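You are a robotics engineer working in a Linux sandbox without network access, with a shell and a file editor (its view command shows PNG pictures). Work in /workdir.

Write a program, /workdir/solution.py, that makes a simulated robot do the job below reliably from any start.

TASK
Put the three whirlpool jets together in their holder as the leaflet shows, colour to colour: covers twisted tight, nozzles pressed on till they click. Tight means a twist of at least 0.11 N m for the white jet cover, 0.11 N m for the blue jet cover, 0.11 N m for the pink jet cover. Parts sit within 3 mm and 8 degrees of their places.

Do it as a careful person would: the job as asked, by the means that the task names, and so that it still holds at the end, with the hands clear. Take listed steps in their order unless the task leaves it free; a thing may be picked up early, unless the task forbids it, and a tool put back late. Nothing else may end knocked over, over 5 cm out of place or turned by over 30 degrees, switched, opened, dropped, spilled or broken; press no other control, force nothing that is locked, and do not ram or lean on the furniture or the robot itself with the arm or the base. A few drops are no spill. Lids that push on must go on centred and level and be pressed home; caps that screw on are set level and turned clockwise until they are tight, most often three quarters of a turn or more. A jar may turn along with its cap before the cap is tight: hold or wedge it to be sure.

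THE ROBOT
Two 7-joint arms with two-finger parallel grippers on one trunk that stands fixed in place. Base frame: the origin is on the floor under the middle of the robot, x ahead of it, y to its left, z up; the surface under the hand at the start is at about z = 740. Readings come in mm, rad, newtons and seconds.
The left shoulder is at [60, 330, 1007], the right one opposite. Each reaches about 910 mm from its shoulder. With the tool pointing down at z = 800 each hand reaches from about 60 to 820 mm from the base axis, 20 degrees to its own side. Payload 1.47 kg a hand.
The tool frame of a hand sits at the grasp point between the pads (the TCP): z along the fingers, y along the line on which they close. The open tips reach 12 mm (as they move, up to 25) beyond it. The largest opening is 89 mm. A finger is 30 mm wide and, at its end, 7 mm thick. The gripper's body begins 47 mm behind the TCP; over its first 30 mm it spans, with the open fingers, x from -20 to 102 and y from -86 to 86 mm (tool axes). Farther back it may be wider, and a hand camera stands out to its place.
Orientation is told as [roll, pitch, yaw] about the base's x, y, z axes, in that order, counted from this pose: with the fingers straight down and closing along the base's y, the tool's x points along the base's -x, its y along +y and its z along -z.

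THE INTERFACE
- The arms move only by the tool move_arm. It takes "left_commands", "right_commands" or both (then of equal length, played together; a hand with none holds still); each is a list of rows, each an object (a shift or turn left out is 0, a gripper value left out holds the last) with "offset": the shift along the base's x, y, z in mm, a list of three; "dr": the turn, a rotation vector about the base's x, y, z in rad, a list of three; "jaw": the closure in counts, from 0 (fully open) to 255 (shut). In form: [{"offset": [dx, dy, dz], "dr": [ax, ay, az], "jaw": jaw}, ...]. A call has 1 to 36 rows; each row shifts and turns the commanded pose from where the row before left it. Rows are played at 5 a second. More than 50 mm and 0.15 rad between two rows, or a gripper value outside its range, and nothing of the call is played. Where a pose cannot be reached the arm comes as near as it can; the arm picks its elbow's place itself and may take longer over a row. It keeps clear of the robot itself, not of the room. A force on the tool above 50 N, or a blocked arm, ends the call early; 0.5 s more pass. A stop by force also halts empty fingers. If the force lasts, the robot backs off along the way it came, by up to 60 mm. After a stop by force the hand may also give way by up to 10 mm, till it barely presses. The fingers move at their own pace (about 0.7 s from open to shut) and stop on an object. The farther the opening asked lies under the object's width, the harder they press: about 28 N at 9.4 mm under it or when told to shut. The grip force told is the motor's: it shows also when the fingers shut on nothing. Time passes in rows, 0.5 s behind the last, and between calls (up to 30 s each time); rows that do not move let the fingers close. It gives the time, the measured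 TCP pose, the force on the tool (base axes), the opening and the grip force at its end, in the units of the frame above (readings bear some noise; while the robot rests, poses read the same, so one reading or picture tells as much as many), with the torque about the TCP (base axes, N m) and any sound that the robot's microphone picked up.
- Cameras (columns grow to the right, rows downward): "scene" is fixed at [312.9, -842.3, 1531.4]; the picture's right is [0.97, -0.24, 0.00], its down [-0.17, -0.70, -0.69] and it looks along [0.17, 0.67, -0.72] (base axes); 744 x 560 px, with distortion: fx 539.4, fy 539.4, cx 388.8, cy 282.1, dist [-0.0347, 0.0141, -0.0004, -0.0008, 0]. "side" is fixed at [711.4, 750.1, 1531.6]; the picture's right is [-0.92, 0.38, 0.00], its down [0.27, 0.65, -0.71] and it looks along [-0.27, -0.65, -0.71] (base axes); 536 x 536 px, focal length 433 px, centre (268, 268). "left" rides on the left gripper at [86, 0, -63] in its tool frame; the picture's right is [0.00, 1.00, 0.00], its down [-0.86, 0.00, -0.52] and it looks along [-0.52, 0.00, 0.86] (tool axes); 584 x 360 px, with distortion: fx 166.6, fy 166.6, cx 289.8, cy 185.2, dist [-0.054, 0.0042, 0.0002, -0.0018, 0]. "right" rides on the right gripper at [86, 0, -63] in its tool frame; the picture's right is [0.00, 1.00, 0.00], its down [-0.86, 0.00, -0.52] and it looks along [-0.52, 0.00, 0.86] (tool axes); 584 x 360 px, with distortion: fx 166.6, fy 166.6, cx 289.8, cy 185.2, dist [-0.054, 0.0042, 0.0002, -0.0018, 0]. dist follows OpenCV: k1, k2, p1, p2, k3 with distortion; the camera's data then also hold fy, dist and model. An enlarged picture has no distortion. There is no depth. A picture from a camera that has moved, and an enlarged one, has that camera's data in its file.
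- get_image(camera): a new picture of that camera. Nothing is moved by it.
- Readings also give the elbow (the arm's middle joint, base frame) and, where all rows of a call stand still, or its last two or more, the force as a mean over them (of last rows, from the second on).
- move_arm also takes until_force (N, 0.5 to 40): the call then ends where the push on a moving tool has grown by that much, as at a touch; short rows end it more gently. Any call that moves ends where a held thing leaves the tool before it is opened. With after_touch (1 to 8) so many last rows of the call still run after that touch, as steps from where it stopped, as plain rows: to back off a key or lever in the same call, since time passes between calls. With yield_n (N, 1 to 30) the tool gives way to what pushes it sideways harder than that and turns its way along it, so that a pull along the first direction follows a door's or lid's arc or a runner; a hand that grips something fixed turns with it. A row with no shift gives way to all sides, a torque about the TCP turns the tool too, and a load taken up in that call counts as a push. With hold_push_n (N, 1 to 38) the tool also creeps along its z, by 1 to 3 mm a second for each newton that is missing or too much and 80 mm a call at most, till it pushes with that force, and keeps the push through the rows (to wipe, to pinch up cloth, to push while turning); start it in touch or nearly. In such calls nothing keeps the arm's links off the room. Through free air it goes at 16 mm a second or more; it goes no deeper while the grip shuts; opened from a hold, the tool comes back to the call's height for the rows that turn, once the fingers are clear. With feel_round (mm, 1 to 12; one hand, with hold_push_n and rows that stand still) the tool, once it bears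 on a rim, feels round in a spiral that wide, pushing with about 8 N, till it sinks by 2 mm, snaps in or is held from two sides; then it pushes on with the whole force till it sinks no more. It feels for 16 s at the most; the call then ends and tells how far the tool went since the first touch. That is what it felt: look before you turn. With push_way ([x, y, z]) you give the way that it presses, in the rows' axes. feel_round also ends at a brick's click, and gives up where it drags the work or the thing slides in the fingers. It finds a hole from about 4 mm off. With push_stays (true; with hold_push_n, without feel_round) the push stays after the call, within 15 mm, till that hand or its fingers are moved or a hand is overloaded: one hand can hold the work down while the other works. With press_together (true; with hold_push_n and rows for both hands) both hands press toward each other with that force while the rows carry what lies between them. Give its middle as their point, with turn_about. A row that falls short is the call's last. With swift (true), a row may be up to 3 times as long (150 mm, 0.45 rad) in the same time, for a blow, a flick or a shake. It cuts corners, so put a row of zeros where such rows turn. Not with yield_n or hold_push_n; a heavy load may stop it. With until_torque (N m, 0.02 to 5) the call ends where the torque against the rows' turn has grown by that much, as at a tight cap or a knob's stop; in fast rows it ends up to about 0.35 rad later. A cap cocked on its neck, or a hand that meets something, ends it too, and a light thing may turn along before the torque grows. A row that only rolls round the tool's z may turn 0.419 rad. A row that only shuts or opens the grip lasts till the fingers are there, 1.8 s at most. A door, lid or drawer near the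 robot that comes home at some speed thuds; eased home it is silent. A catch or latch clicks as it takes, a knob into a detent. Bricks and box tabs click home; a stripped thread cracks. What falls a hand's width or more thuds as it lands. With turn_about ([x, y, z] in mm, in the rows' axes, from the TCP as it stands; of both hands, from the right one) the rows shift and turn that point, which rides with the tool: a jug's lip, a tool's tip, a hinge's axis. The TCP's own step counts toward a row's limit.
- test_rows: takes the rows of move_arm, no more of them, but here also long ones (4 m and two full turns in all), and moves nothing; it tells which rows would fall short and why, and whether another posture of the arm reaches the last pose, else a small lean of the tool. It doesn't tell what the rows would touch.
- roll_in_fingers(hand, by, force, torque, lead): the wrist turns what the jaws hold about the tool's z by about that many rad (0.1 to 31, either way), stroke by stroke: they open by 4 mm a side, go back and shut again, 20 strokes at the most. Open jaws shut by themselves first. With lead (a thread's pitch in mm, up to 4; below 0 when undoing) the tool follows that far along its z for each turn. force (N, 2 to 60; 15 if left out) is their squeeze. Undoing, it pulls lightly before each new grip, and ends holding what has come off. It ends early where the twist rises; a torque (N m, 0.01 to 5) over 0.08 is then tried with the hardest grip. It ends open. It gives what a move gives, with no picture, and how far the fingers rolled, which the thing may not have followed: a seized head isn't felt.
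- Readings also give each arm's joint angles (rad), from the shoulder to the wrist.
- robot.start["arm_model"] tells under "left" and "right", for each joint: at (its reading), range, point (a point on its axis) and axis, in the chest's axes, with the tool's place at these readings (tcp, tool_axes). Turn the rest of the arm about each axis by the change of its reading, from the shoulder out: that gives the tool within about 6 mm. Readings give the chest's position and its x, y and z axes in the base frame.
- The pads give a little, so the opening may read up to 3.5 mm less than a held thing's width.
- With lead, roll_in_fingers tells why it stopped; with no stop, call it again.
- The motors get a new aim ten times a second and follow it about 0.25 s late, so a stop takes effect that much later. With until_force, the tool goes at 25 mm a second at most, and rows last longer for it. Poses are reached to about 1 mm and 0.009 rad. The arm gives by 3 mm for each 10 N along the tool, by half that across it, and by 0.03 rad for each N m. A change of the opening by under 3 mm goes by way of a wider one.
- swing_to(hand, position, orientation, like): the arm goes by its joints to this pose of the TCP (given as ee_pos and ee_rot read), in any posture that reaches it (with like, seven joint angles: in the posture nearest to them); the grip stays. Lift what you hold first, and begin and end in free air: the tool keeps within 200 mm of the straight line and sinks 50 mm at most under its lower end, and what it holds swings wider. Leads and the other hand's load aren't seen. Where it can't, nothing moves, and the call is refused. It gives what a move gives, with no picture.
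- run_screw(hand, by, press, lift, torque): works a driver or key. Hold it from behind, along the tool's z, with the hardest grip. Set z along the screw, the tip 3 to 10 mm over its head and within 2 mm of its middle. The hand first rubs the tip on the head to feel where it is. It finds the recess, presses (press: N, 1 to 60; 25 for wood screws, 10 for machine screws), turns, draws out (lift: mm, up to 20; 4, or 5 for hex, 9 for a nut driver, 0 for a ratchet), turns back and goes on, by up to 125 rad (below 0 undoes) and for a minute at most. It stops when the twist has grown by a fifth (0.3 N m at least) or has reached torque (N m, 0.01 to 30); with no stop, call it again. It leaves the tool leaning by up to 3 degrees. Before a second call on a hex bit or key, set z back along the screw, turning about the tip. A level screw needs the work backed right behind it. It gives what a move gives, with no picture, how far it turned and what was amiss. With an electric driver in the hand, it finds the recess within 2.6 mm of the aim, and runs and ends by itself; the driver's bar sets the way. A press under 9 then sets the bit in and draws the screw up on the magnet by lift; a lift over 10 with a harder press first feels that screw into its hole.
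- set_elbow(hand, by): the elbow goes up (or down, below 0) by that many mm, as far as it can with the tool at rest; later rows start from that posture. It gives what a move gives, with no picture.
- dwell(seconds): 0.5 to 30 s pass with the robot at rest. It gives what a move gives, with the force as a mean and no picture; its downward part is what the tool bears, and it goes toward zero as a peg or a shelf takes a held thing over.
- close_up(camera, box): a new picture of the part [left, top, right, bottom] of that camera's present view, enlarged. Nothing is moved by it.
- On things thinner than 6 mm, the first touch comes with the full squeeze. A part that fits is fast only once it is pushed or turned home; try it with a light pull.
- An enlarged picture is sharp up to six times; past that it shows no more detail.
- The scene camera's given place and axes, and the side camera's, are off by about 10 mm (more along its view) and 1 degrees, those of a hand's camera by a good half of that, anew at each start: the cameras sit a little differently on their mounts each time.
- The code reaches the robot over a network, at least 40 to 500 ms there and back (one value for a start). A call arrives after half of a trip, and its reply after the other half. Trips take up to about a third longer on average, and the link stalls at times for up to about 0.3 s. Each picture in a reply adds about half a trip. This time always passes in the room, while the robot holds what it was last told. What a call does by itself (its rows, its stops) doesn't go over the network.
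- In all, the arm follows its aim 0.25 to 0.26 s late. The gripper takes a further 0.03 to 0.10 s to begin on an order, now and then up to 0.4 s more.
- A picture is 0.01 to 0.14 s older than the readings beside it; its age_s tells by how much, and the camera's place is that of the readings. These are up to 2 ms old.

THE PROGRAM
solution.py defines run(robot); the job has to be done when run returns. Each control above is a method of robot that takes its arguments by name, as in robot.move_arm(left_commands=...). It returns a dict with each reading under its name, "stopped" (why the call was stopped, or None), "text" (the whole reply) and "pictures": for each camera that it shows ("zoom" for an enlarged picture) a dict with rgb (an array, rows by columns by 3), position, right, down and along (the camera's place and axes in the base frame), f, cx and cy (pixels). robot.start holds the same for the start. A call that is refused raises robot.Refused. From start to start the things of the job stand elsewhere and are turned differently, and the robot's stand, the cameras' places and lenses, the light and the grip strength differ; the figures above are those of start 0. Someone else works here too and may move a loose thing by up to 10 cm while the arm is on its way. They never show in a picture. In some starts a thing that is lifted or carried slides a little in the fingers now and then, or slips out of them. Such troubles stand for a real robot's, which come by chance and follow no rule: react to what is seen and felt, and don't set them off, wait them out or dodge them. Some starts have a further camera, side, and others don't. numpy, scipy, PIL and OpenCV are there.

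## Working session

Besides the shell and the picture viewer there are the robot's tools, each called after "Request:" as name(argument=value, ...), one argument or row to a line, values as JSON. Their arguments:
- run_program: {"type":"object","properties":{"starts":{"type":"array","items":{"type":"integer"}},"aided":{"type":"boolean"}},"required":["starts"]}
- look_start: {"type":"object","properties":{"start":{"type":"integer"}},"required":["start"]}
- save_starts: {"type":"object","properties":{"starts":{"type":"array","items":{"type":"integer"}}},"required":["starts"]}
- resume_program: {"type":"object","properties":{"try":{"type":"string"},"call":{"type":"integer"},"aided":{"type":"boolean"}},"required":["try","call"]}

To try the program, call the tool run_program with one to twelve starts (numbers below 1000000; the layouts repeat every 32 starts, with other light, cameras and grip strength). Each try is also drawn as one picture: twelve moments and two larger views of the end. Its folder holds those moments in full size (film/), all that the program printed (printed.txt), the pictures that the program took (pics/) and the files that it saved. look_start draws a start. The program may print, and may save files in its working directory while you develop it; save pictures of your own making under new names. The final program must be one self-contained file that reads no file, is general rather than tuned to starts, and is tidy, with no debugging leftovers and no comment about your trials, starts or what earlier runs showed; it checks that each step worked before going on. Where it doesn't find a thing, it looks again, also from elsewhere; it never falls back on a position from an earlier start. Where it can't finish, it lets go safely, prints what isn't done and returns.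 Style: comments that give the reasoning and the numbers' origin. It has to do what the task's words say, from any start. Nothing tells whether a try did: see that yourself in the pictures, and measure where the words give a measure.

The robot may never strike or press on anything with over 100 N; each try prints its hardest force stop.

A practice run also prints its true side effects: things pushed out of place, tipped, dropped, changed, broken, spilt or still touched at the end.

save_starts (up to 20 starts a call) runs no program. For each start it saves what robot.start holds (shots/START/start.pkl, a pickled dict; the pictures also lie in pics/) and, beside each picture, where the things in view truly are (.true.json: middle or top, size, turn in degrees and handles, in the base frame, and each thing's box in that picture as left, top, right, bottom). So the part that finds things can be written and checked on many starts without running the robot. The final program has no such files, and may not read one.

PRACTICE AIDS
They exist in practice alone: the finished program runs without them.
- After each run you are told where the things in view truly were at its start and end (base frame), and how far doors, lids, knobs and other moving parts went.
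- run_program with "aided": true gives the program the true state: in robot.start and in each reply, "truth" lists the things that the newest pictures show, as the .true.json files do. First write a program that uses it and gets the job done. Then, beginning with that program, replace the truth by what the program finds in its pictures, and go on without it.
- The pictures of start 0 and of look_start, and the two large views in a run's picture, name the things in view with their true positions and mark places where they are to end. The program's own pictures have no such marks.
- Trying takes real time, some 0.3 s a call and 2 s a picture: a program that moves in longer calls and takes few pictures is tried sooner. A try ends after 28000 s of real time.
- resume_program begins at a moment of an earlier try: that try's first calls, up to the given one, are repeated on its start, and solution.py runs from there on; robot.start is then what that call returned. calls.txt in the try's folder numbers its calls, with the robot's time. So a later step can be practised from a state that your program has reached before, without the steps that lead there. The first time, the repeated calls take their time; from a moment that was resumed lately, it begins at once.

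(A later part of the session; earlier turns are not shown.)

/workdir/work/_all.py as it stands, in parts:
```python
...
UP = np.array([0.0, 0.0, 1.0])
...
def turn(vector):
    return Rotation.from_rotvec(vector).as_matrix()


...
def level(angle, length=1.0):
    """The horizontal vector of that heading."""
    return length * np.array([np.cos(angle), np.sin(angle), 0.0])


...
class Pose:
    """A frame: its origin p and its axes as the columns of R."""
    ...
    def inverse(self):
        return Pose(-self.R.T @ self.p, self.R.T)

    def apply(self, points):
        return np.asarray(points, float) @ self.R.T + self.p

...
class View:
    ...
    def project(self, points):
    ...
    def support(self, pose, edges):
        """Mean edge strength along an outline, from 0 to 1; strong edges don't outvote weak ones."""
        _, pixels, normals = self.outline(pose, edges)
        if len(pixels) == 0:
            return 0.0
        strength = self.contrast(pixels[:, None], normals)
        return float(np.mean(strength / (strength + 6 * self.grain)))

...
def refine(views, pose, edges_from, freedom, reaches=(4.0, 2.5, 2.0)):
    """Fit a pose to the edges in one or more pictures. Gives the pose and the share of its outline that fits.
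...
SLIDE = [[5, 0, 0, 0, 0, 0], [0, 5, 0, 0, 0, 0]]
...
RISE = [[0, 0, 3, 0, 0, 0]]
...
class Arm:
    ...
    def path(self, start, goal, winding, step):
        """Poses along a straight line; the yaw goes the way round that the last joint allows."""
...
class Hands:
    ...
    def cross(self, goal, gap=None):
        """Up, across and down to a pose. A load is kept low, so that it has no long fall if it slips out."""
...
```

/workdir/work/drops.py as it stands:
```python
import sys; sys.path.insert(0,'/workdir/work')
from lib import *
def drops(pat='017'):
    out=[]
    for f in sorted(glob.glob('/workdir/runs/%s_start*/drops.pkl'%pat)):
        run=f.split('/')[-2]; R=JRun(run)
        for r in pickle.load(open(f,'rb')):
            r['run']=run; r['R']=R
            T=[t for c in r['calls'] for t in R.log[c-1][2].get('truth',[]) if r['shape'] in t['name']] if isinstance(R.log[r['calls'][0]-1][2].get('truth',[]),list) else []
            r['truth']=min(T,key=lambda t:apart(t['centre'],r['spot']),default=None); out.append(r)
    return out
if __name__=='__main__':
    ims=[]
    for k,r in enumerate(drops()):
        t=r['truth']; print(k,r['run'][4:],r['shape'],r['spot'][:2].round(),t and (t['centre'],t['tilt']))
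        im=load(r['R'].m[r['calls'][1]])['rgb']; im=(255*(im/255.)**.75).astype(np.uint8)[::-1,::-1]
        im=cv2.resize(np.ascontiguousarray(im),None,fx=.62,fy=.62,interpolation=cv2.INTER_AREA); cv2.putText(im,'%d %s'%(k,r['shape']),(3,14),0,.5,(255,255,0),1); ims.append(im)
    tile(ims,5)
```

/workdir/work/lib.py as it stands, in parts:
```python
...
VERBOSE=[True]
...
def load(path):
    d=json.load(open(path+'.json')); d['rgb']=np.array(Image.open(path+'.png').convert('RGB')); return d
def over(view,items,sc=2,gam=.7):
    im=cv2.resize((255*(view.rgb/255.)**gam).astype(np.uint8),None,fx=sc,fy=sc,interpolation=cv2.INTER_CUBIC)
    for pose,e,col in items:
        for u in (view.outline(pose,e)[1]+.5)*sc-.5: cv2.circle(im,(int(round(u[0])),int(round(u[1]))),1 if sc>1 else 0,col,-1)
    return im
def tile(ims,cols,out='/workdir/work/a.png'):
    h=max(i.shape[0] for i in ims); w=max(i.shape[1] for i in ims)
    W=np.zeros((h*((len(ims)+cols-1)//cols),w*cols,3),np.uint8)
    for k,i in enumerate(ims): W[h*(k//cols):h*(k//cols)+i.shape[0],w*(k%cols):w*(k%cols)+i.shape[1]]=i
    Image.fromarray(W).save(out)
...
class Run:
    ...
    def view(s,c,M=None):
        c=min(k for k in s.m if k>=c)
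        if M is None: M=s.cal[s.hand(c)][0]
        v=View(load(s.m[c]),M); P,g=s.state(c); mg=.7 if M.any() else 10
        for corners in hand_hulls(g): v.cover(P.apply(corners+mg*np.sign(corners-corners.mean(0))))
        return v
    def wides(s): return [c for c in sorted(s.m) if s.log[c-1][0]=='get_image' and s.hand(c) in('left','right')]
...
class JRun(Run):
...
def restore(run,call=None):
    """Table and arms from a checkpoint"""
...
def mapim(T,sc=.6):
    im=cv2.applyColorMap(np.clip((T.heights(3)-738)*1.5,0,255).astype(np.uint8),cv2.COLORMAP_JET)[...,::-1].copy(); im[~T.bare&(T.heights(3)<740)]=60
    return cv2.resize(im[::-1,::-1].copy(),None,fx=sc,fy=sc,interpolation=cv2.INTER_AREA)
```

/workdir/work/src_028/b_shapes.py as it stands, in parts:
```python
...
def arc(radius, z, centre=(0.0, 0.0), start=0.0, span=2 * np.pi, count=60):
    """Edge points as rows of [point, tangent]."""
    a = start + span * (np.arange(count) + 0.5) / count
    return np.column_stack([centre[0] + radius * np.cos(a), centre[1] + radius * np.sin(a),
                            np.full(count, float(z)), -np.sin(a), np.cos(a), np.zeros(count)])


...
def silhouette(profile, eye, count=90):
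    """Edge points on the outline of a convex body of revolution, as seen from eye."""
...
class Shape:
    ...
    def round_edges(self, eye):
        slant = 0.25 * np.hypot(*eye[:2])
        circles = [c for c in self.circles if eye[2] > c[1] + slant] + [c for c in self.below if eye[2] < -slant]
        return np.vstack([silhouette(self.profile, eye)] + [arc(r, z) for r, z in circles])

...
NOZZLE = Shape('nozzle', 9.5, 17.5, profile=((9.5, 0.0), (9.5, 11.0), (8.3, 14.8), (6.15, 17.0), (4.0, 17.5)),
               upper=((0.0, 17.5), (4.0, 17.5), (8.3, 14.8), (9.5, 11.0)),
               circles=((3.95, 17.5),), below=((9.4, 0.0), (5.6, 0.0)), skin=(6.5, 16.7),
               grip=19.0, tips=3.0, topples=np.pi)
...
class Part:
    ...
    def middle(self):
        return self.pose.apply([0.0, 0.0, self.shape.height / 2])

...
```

View /workdir/work/a.png

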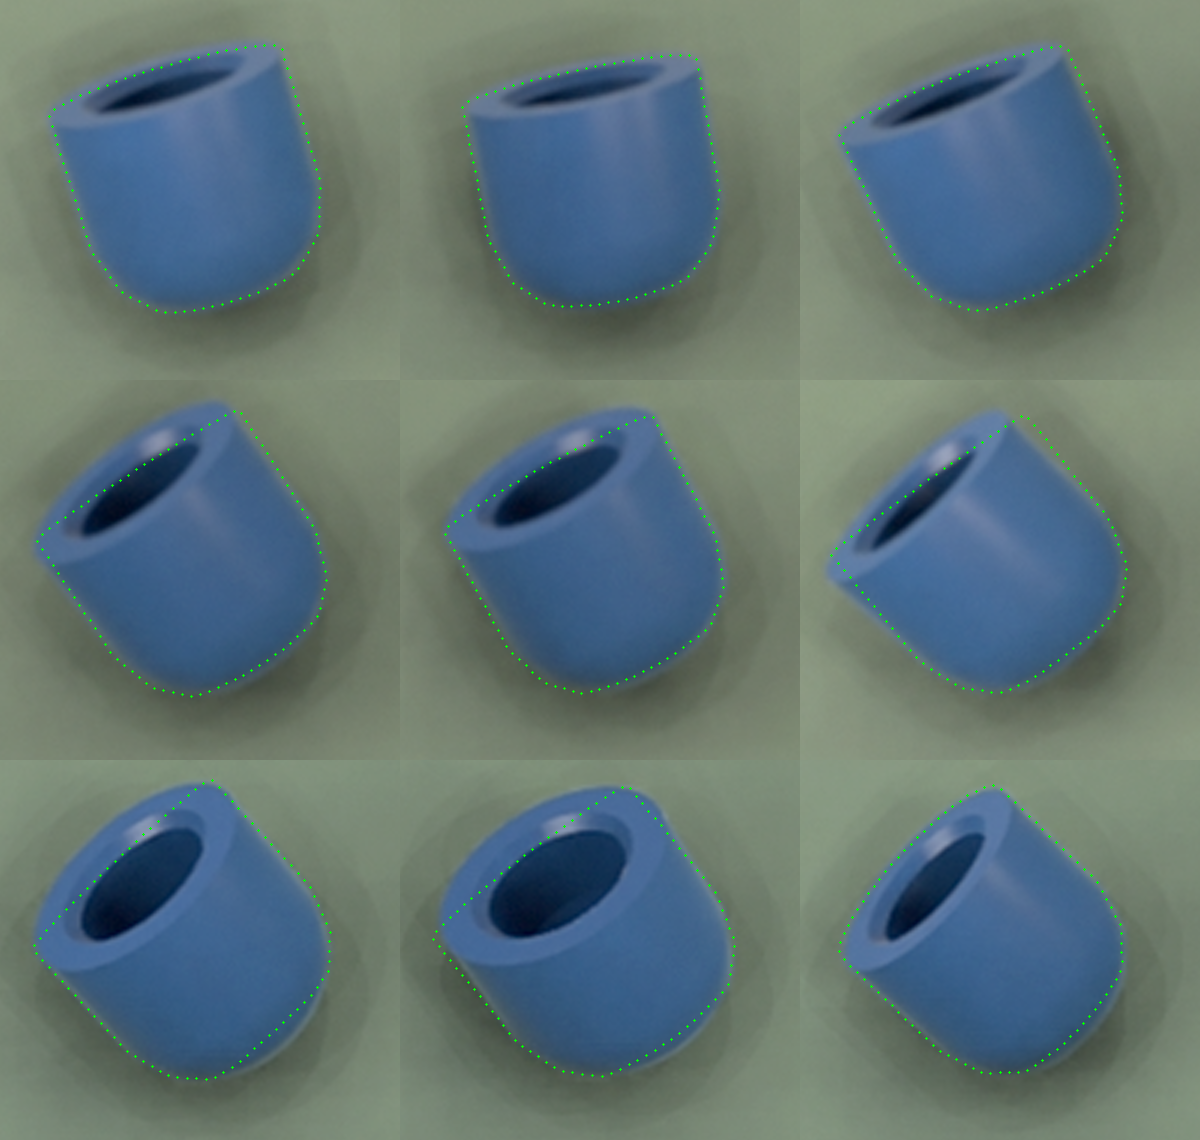

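```bash
cd /workdir; cat > work/t43.py <<'E'
import sys; sys.path.insert(0,'/workdir/work')
from lib import *
VERBOSE[0]=False
R=JRun('028_start99'); T,link=restore('028_start99'); T.loose=[]
ims=[]
def att(z):
    z=np.array(z,float); z/=np.linalg.norm(z); a=np.cross(UP,z); return turn(a/np.linalg.norm(a)*np.arccos(z[2]))
sil=lambda eye:silhouette(NOZZLE.profile,eye)
for calls,c in (((637,640,643),(706,-39,749.)),((659,662,665),(703,-35,749.)),((782,785,788),(702,-35,750.))):
    views=[R.view(k) for k in calls]; res=[]
    for tilt in np.arange(1.9,3.0,.15):
      for way in np.radians(np.arange(190,250,10)):
        A=att(level(way,np.sin(tilt))+UP*np.cos(tilt)); g=Pose(np.array(c)-A[:,2]*8.75,A)
        tip=[[0,0,0,*(0.2*g.R[:,k])] for k in (0,1)]
        p,s=refine(views,g,sil,SLIDE+RISE+tip,(8.,5.,3.,2.,2.)); res.append((s,p))
    s,pose=max(res,key=lambda r:r[0]); tip=[[0,0,0,*(0.2*pose.R[:,k])] for k in (0,1)]
    p2,s2=refine(views,pose,NOZZLE.round_edges,SLIDE+RISE+tip,(2.,2.))
    print(round(s,2),round(s2,2),Part(NOZZLE,pose).middle.round(1),pose.R[:,2].round(2),round(pose.tilt,2),[round(v.support(pose,NOZZLE.round_edges(pose.inverse().apply(v.camera.p))),2) for v in views])
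    for v in views:
        im=over(v,[(pose,np.vstack([sil(pose.inverse().apply(v.camera.p)),arc(5.6,0),arc(9.4,0)]),(0,255,0))],3)
        u=(v.project(Part(NOZZLE,pose).middle)*3).astype(int); ims.append(np.ascontiguousarray(im[u[1]-190:u[1]+190,u[0]-200:u[0]+200][::-1,::-1]))
tile(ims,3)
E
python3 work/t43.py; sed -n 150,208p src/b_shapes.py
```

```text
0.83 0.83 [706.5 -39.1 748.5] [-0.57 -0.3  -0.77] 2.45 [0.82, 0.81, 0.82]
0.83 0.73 [703.4 -35.1 748.1] [-0.32 -0.57 -0.76] 2.43 [0.81, 0.81, 0.82]
0.89 0.66 [701.8 -34.6 750.3] [-0.38 -0.59 -0.71] 2.36 [0.73, 0.73, 0.78]

    @cached_property
    def bearing_points(self):
        """Points that it can rest on. They lie 2 inside its rim, as a cell of the map is that wide."""
        rim = self.radius - 2.0
        corners = ((6.0, self.hollow), (rim, self.hollow)) + tuple((r - 2.0, z) for r, z in self.profile[1:])
        return np.vstack([lathe(corners, 2.0 + self.radius / 10), arc(rim, 0.0, count=int(2.5 * rim))[:, :3]])


# The housing is as wide as the open hand, so it is held by its steel pin. The impeller is held by
# the hub above its vanes, the cover by its knob.
HOUSING = Shape('housing', 44.0, 32.0, profile=((44.0, 1.3), (44.0, 26.7), (43.0, RIM_TOP)),
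                upper=((0.0, 32.0), (2.5, 32.0), (2.5, HOUSING_FLOOR), (40.0, HOUSING_FLOOR), (40.0, RIM_TOP),
                       (44.0, RIM_TOP)),
                circles=((40.0, RIM_TOP),), skin=(42.0, RIM_TOP), grip=5.5, tips=14.0, topples=0.6,
                marks=lug_edges, period=2 * np.pi)
BUSH = Shape('bush', 8.0, 8.0, profile=((8.0, 0.0), (8.0, 8.0)), upper=((4.0, 8.0), (8.0, 8.0)),
             circles=((8.0, 8.0), (4.25, 8.0)), below=((8.0, 0.0), (4.25, 0.0)), skin=(6.2, 8.0),
             grip=16.0, tips=1.3, topples=np.pi / 2)
# Below z = 6 the impeller's rim is a mirror, which shows no edge against the table.
IMPELLER = Shape('impeller', 26.0, 25.0, profile=((26.2, 6.0), (26.0, 8.0)),
                 upper=((3.0, 25.0), (8.0, 25.0), (8.0, 14.0), (26.0, 14.0)),
                 circles=((7.9, 25.0), (3.25, 25.0)), skin=(18.0, 8.0), grip=15.5, tips=15.5, topples=1.2)
COVER = Shape('cover', 48.0, 32.3, profile=((48.0, 0.6), (48.0, 11.0), (47.1, COVER_TOP)),
              upper=((0.0, 32.3), (KNOB_RADIUS, 32.3), (KNOB_RADIUS, COVER_TOP), (48.0, COVER_TOP)),
              circles=(), skin=(43.0, COVER_TOP), grip=37.0, tips=17.0, topples=0.7, hollow=8.5,
              marks=stud_edges, period=np.pi)
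NOZZLE = Shape('nozzle', 9.5, 17.5, profile=((9.5, 0.0), (9.5, 11.0), (8.3, 14.8), (6.15, 17.0), (4.0, 17.5)),
               upper=((0.0, 17.5), (4.0, 17.5), (8.3, 14.8), (9.5, 11.0)),
               circles=((3.95, 17.5),), below=((9.4, 0.0), (5.6, 0.0)), skin=(6.5, 16.7),
               grip=19.0, tips=3.0, topples=np.pi)
# In the leaflet's order.
SHAPES = (HOUSING, BUSH, IMPELLER, COVER, NOZZLE)
# These are alike for all jets; the others have their jet's colour.
PLAIN = (BUSH, IMPELLER)
# These fit between the pads whichever way they lie.
SMALL = (BUSH, NOZZLE)


@dataclass(eq=False)
class Part:
    shape: Shape
    pose: Pose
    ring: int = None        # the ring whose label has its colour; None where any ring will do
    sure: bool = True       # False while it has only been seen in part or poorly
    fallen: bool = False    # it may lie in any way, and not just upright on the table

    @property
    def middle(self):
        return self.pose.apply([0.0, 0.0, self.shape.height / 2])

    @property
    def foot(self):
        """The point under its middle, at the height of its lowest point."""
        axis = self.pose.R[:, 2]
        corners = self.shape.upper + ((self.shape.radius, 0.0),)
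        return at_height(self.middle, self.pose.p[2] + min(z * axis[2] - r * np.hypot(*axis[:2]) for r, z in corners))
```

View /workdir/work/a.png

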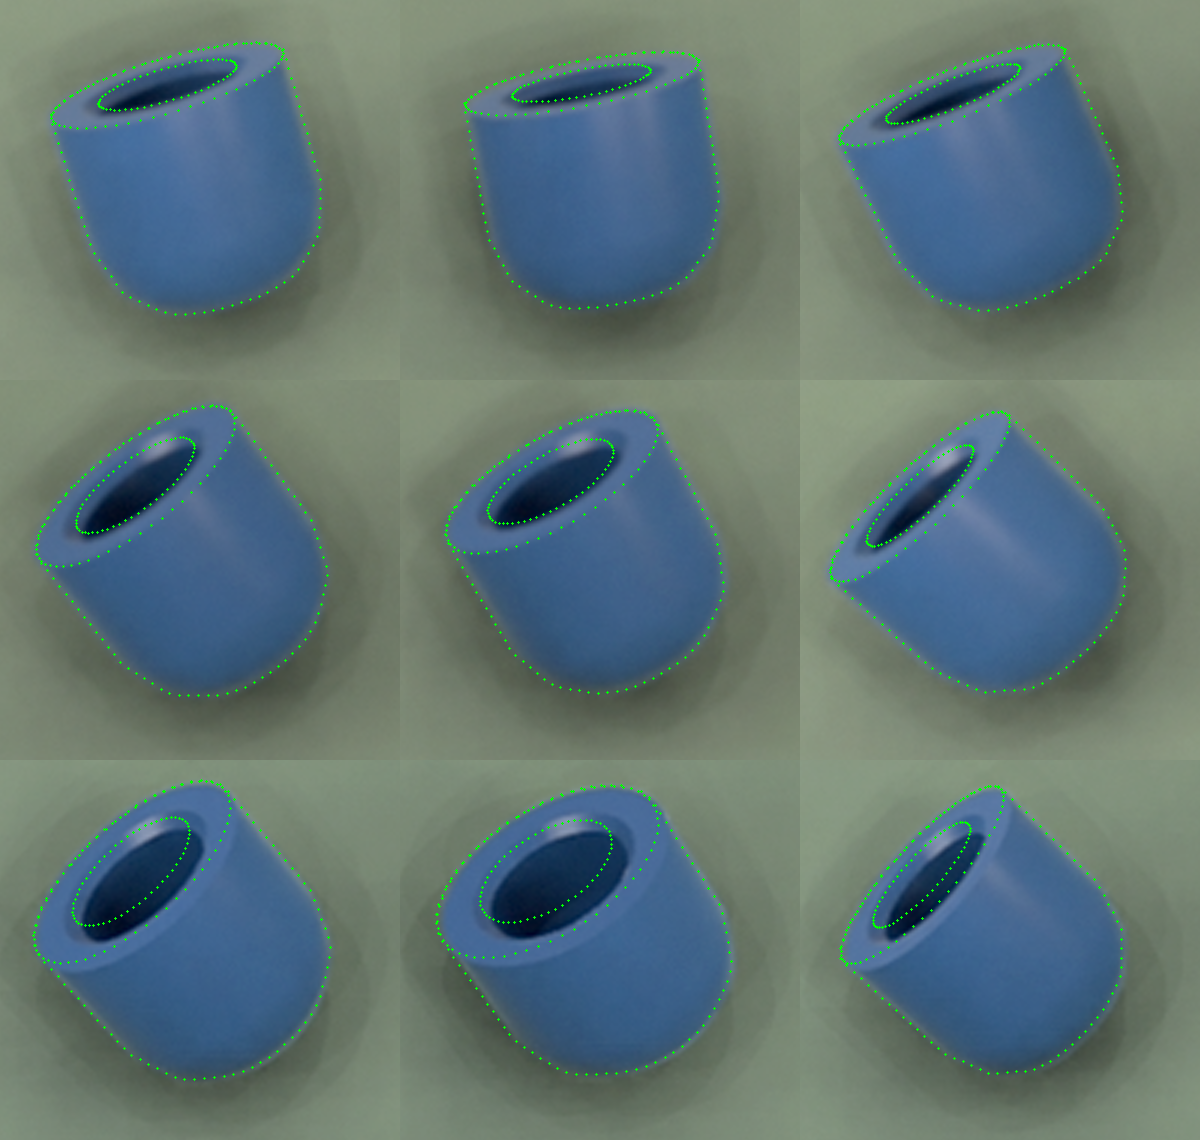

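```bash
cd /workdir; cat src/f_table.py; sed -n 66,224p src/g_parts.py; grep -ln "find_fallen" work/*.py
```

```text
# ----------------------------------------------------------------------------------------------
# Finding the parts: whatever hides the table's own colour is a thing, and an enlarged picture of
# it tells which
# ----------------------------------------------------------------------------------------------

CELL = 2.0
MAP = plan_grid((100, 1150), (-800, 800), TABLE + 5, CELL)


def hue(colours):
    """Red and blue against green, as logarithms: the same in light and in shade."""
    tone = np.log(np.asarray(colours, float) + 8)
    return tone[..., ::2] - tone[..., 1:2]


def holder_distance(holder, points):
    """Horizontal distance from the holder's plate; below zero over it."""
    q = holder.inverse().apply(points)
    dx = np.abs(q[..., 0] - np.mean(PLATE_X)) - np.ptp(PLATE_X) / 2
    dy = np.abs(q[..., 1]) - PLATE_Y
    return np.hypot(np.maximum(dx, 0), np.maximum(dy, 0)) + np.minimum(np.maximum(dx, dy), 0)


def table_hue(view, holder):
    """The table's colour in this camera, taken from a band round the holder."""
    colours, seen = view.colours_at(MAP)
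    return np.median(hue(colours[seen & (np.abs(holder_distance(holder, MAP) - 60) < 45)]), axis=0)


def bare_table(view, colour):
    """Where on the map a picture shows bare table, and where it shows anything."""
    colours, seen = view.colours_at(MAP)
    # Beyond 65 degrees from the vertical a part's picture is smeared over too much table.
    eye = view.camera.p
    seen &= np.hypot(MAP[..., 0] - eye[0], MAP[..., 1] - eye[1]) < 2.1 * (eye[2] - TABLE)
    # As a share of the table's own saturation, its sheen reads 0.65, the bush 0.45 and white 0.15.
    hues = cv2.GaussianBlur(hue(colours).astype(np.float32), (0, 0), 0.8)
    share = hues @ colour / (colour @ colour)
    like = seen & (np.linalg.norm(hues - share[..., None] * colour, axis=2) < 0.12) & (np.abs(share - 1.1) < 0.6)
    # The sheen changes slowly from place to place, so each cell is compared with its surroundings too.
    around = cv2.blur(share * like, (25, 25)) / np.maximum(cv2.blur(like.astype(float), (25, 25)), 1e-3)
    return ndimage.binary_opening(like & (share > 0.75 * around), np.ones((2, 2))), seen


def islands(bare, known):
    """Middles and radii of the round patches that hide the table, the largest first."""
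    things = ndimage.binary_closing(known & ~bare, np.ones((3, 3)))
    depth = cv2.distanceTransform(things.astype(np.uint8), cv2.DIST_L2, 5) * CELL
    peaks = np.argwhere((depth == ndimage.maximum_filter(depth, 7)) & (depth > 5.0) & (depth < 64.0))
    found = []
    for i, j in sorted(peaks, key=lambda peak: -depth[peak[0], peak[1]]):
        middle, radius = MAP[i, j], float(depth[i, j])
        if any(apart(middle, other) < 1.25 * size + 8 for other, size in found):
            continue
        cells = np.round(arc(1.2 * radius + 12, 0)[:, :2] / CELL + [i, j]).astype(int)
        cells = tuple(np.clip(cells, 0, np.array(bare.shape) - 1).T)
        # A part has table round it, where that can be seen; the corner of a big thing hasn't.
        if bare[cells].mean() > max(0.3, 0.55 * known[cells].mean()):
            found.append((middle, radius))
    return found



def ring_of(views, part, labels):
    """The ring whose label is nearest to the part's colour; None for a plain part."""
    if part.shape in PLAIN:
        return None
    # A small part fills the same place whichever way it lies, and is seen from above.
    skin = (Pose(part.foot) if part.shape in SMALL else part.pose).apply(arc(*part.shape.skin)[:, :3])
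    colours, seen = map(np.concatenate, zip(*(view.colours_at(skin) for view in views)))
    colour = np.median(hue(colours[seen] if seen.any() else colours), axis=0)
    return int(np.argmin(np.linalg.norm(labels - colour, axis=1)))


def identify(view, middle, radius, table, labels):
    """Which part, if any, is the patch of that middle and radius on the map?"""
    fits = []
    for shape in SHAPES:
        # A patch is wider than its part by what the part hides, or narrower where it is cut off.
        if 0.55 * radius < shape.radius < 1.7 * radius + 2:
            guess = Pose(at_height(view.on_plane(view.project(middle), table + shape.profile[-1][1] / 2), table))
            pose, share = locate(view, shape, guess, 0.4 * shape.radius + 6)
            fits.append((share, shape, pose))
    dbg('  ident', middle[:2], radius, [(f[1].name, round(f[0], 2)) for f in fits])  #DBG
    share, shape, pose = max(fits, key=lambda fit: fit[0], default=(0.0, None, None))
    if share < FITS:
        return None
    sure = share > FITS_WELL and view.shows(view.project(pose.apply(shape.hull()))).mean() > 0.85
    return Part(shape, pose, ring_of([view], Part(shape, pose), labels), bool(sure))


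def cell(points):
    """Map indices of points."""
    index = np.round((np.asarray(points)[..., :2] - MAP[0, 0, :2]) / CELL).astype(int)
    return tuple(np.clip(index[..., k], 0, MAP.shape[k] - 1) for k in (0, 1))


def cells_within(points):
    """The cells within the convex outline of these points."""
    inside = np.zeros(MAP.shape[:2], np.uint8)
    cv2.fillConvexPoly(inside, cv2.convexHull(np.column_stack(cell(points)[::-1]).astype(np.int32)), 1)
    return inside.view(bool)


def disc(radius):
    size = 2 * int(round(radius / CELL)) + 1
    return cv2.getStructuringElement(cv2.MORPH_ELLIPSE, (size, size))


def heap(heights, points):
    """Raise each cell to the highest point over it."""
    np.maximum.at(heights, cell(points), points[:, 2].astype(heights.dtype))


class Table:
    """What is known of the table: where it is bare, what stands on it and which parts lie on it."""

    def __init__(self):
        self.bare = np.zeros(MAP.shape[:2], bool)
        self.ground = np.full(MAP.shape[:2], TABLE, np.float32)
        self.loose, self.placed = [], []
        # Middles and radii of the patches that are no upright part.
        self.strange = []
        # Fallen parts that fit only poorly, each with its share; a last resort.
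        self.doubtful = []
        # Poses of the tool in which a grasp has failed, and fallen parts that weren't there to be gripped.
        self.failed, self.phantoms = [], []

    def scan(self, arm):
        """Take stock of what the arm's camera sees from where it is."""
        view = arm.look()
        if arm.table_hue is None:
            arm.table_hue, arm.label_hues = table_hue(view, arm.holder), hue(label_colours(view, arm.holder))
        bare, seen = bare_table(view, arm.table_hue)
        self.bare |= bare
        self.loose = [part for part in self.loose if part.fallen or not bare[cell(part.middle)]]
        self.strange = [patch for patch in self.strange if not bare[cell(patch[0])]]
        seen &= holder_distance(arm.holder, MAP) > 4
        eye = view.camera.p
        # Beyond 55 degrees from the vertical, too little of a part's top shows to tell what it is.
        steep = np.hypot(MAP[..., 0] - eye[0], MAP[..., 1] - eye[1]) < 1.4 * (eye[2] - TABLE)
        for middle, radius in islands(bare, seen):
            if steep[cell(middle)] and not self.hidden_from(eye)[cell(middle)]:
                self.note_strange(middle, radius)
                part = identify(arm.zoom(middle + 5 * UP, 1.4 * radius + 14), middle, radius,
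                                arm.holder.p[2], arm.label_hues)
                if part:
                    self.add(part)
        # A small part that has rolled against something is only a bump on that thing's patch.
        bulk = cv2.morphologyEx((seen & ~bare).astype(np.uint8), cv2.MORPH_OPEN, disc(24.0)).view(bool)
        for middle, radius in islands(bare, seen & ~bulk & ~self.hidden_from(eye)):
            if steep[cell(middle)]:
                self.note_strange(middle, radius)

    def hidden_from(self, eye):
        """The cells of the map that the well-known parts hide from there."""
        hidden = np.zeros(MAP.shape[:2], bool)
        for part in self.loose + self.placed:
            if part.sure:
                rays = part.pose.apply(part.shape.surface[::5]) - eye
                hidden |= cells_within(eye + rays * (MAP[0, 0, 2] - eye[2]) / rays[:, 2:])
        return hidden

    def note_strange(self, middle, radius):
        self.strange = [patch for patch in self.strange if apart(patch[0], middle) > 15] + [(middle, radius)]

    def strange_patches(self):
        """Those that have table all round or under them; the others are bits of the floor beside it."""
        table = cv2.morphologyEx(self.bare.astype(np.uint8), cv2.MORPH_CLOSE, disc(56.0))
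        table = cv2.erode(table, disc(4.0))
        return [(middle, radius) for middle, radius in self.strange if table[cell(middle)]]

    def add(self, part):
        dbg('FOUND', part.shape.name, part.ring, part.pose.p, np.degrees(part.pose.yaw), part.pose.tilt, part.sure)  #DBG
        self.loose = [other for other in self.loose if np.linalg.norm(other.middle - part.middle) > 12]
        if part.sure:
            self.loose = [other for other in self.loose
                          if other.sure or apart(other.middle, part.middle) > part.shape.radius]
            self.strange = [patch for patch in self.strange if apart(patch[0], part.middle) > part.shape.radius + 4]
        self.loose.append(part)
        self.bare |= cells_within(part.pose.apply(part.shape.hull(12.0)))

    def forget(self, part):
        self.loose = [other for other in self.loose if other is not part]

    def map_ground(self, holder):
        """Heights of the holder and of the big things that hide the table behind it.

        Single pictures don't tell their height. The leaflet leans back by 35 degrees, so it rises by
        1.43 for each mm behind its foot. What is narrower may be the box, so it is taken as 90 high at least.
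        """
        things = ndimage.binary_opening(~self.bare & (holder_distance(holder, MAP) > 20), np.ones((11, 11)))
        numbers, _ = ndimage.label(things)
        things &= np.bincount(numbers.ravel())[numbers] * CELL ** 2 > 3500
        rows = np.arange(len(things))[:, None]
        behind = CELL * (rows - np.maximum.accumulate(np.where(things, 0, rows), axis=0))
        # What has no table in front of it is the floor beside the table.
        things &= np.maximum.accumulate(self.bare, axis=0)
        leaflet = ndimage.binary_opening(things & (behind < 32), np.ones((1, int(320 / CELL))))
        leaflet = ndimage.binary_dilation(leaflet, np.ones((51, 1)))
        heights = np.clip(1.43 * (behind - CELL), np.where(leaflet, 0, 90), 300)
        self.ground = (TABLE + things * heights).astype(np.float32)
        self.ground[cells_within(holder.apply(box_corners(PLATE_X, (-PLATE_Y, PLATE_Y), (0,))))] = TABLE + PLATE_TOP
        ring = lathe(((RING_INNER + 0.5, RING_TOP), (RING_OUTER - 0.5, RING_TOP)), 1.3)
        for y in (-RING_PITCH, 0.0, RING_PITCH):
            heap(self.ground, holder.apply(ring + [0.0, y, 0.0]))

    def heights(self, margin, without=()):
        """The top of whatever stands within margin of each cell.

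        The table counts as 2 lower than it is: a touch finds it in time. Things count as higher, by
        a third of the margin.
        """
        heights = self.ground.copy()
        for part in self.loose + self.placed:
            if part not in without:
                heap(heights, part.pose.apply(part.shape.surface))
        heights = cv2.dilate(heights, disc(margin))
        return np.where(heights > TABLE + 2, heights + margin / 3, TABLE - 2)


work/_all.py
work/t18.py
work/t20.py
work/t22.py
work/t33.py
work/t42.py
```

```bash
cd /workdir; cat work/t33.py | head -60; echo ------; cat work/t22.py | head -50; cat > work/t44.py <<'E'
import sys; sys.path.insert(0,'/workdir/work')
from lib import *
T,link=restore('028_start99')
im=mapim(T,1.0)
ims=[im]
for c in (706,712):
    R=JRun('028_start99'); k=min(x for x in R.wides() if x>=c-3); ims.append(np.ascontiguousarray(load(R.m[k])['rgb'][::-1,::-1]))
tile(ims,2)
E
python3 work/t44.py
```

```text
import sys; sys.path.insert(0,'/workdir/work')
from lib import *
import _all
_all.VERBOSE[0]=False
R=JRun('020_start66'); T,link=restore('020_start66'); V=[R.view(c) for c in (610,612,614)]
print([(p.shape.name,p.pose.p.round().tolist()) for p in T.loose if apart(p.pose.p,[506,-113])<90])
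p,s=find_fallen(V,IMPELLER,np.array([500,-118,755.]),35.,T.heights(0.)); print(p.p,p.tilt,s)
best=None
for tl in (0,.18,.3):
    g=Pose(np.array([508,-113,744.]),turn([0,-tl,0]))
    q,s2=refine(V,g,IMPELLER.round_edges,SLIDE+RISE+ROCK,(16.,8.,5.,3.,2.,2.)); print(q.p.round(1),rotvec(q.R).round(2),s2)
    if best is None or s2>best[1]: best=q,s2
q=best[0]
tile([over(v,[(q,IMPELLER.round_edges(q.inverse().apply(v.camera.p)),(255,0,0))],1)[::-1,::-1] for v in V],3)
------
import sys; sys.path.insert(0,'/workdir/work')
from drops import *
import _all
_all.VERBOSE[0]=False
D=drops(); F='/workdir/work/fallen.pkl'
def setup(k):
    r=D[k]; shape=[s for s in SHAPES if s.name==r['shape']][0]
    T,link=restore(r['run']); mk=lambda n,p,Rm,ring:Part([s for s in SHAPES if s.name==n][0],Pose(p,Rm),ring)
    T.loose=[mk(*x) for x in r['loose']]; T.placed=[mk(*x) for x in r['placed']]
    return r,shape,T,link,[r['R'].view(c) for c in r['calls']]
def find(k):
    r,shape,T,link,V=setup(k); c,reach=(r['centre'],75.) if k not in(7,12) else (np.array({7:[568,-58,755.],12:[555,-16,755.]}[k]),15.)
    p,s=find_fallen(V,shape,c,reach,T); return p.p,p.R
def one(k):
    r,shape,T,link,V=setup(k); part=Part(shape,Pose(*P[k]),fallen=True); arm=[a for a in link.arms if a.name==r['arm']][0]
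    part.ring=ring_of(V,part,arm.label_hues); T.add(part); t0=time.time()
    seat=Seat(shape,part.ring or 0,1 if shape is NOZZLE else 0)
    g=best_grasp(T,link.arms,arm,[part],seat)
    txt='%d %s ring %s/%s tilt %.0f %.1fs '%(k,shape.name,part.ring,r['ring'],np.degrees(part.pose.tilt),time.time()-t0)
    if not g: return txt+'NO GRASP'
    held=g.pose.inverse()@part.pose; a=g.arm; a.load=Part(shape,held,part.ring,fallen=True); T.forget(part)
    link.reply=dict(link.reply); link.reply[a.name+'_ee_pos']=g.pose.p; link.reply[a.name+'_ee_rot']=Rotation.from_matrix(g.pose.R@tool_axes(0).T).as_euler('xyz')
    txt+='%s cost %.1f gap %.0f tip %.2f held %s righting %s '%(a.name,g.cost,g.gap,np.linalg.norm(yaw_and_tipping(g.pose.R)[1]),Part(shape,held).middle.round(1),np.round(righting(shape,held)[::2],2))
    t0=time.time()
    try: tool=resting_place(T,link.arms,a,seat)
    except Trouble: return txt+'NO REST %.0fs'%(time.time()-t0)
    return txt+'rest %s tilt %.2f %.1fs'%(Part(shape,tool@held).foot.round(),(tool@held).tilt,time.time()-t0)
from multiprocessing import Pool
if not os.path.exists(F):
    with Pool(2) as p: pickle.dump(p.map(find,range(len(D))),open(F,'wb'))
P=pickle.load(open(F,'rb'))
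with Pool(2) as p: print('\n'.join(p.map(one,[int(x) for x in sys.argv[1:]] or range(len(D)))))
```

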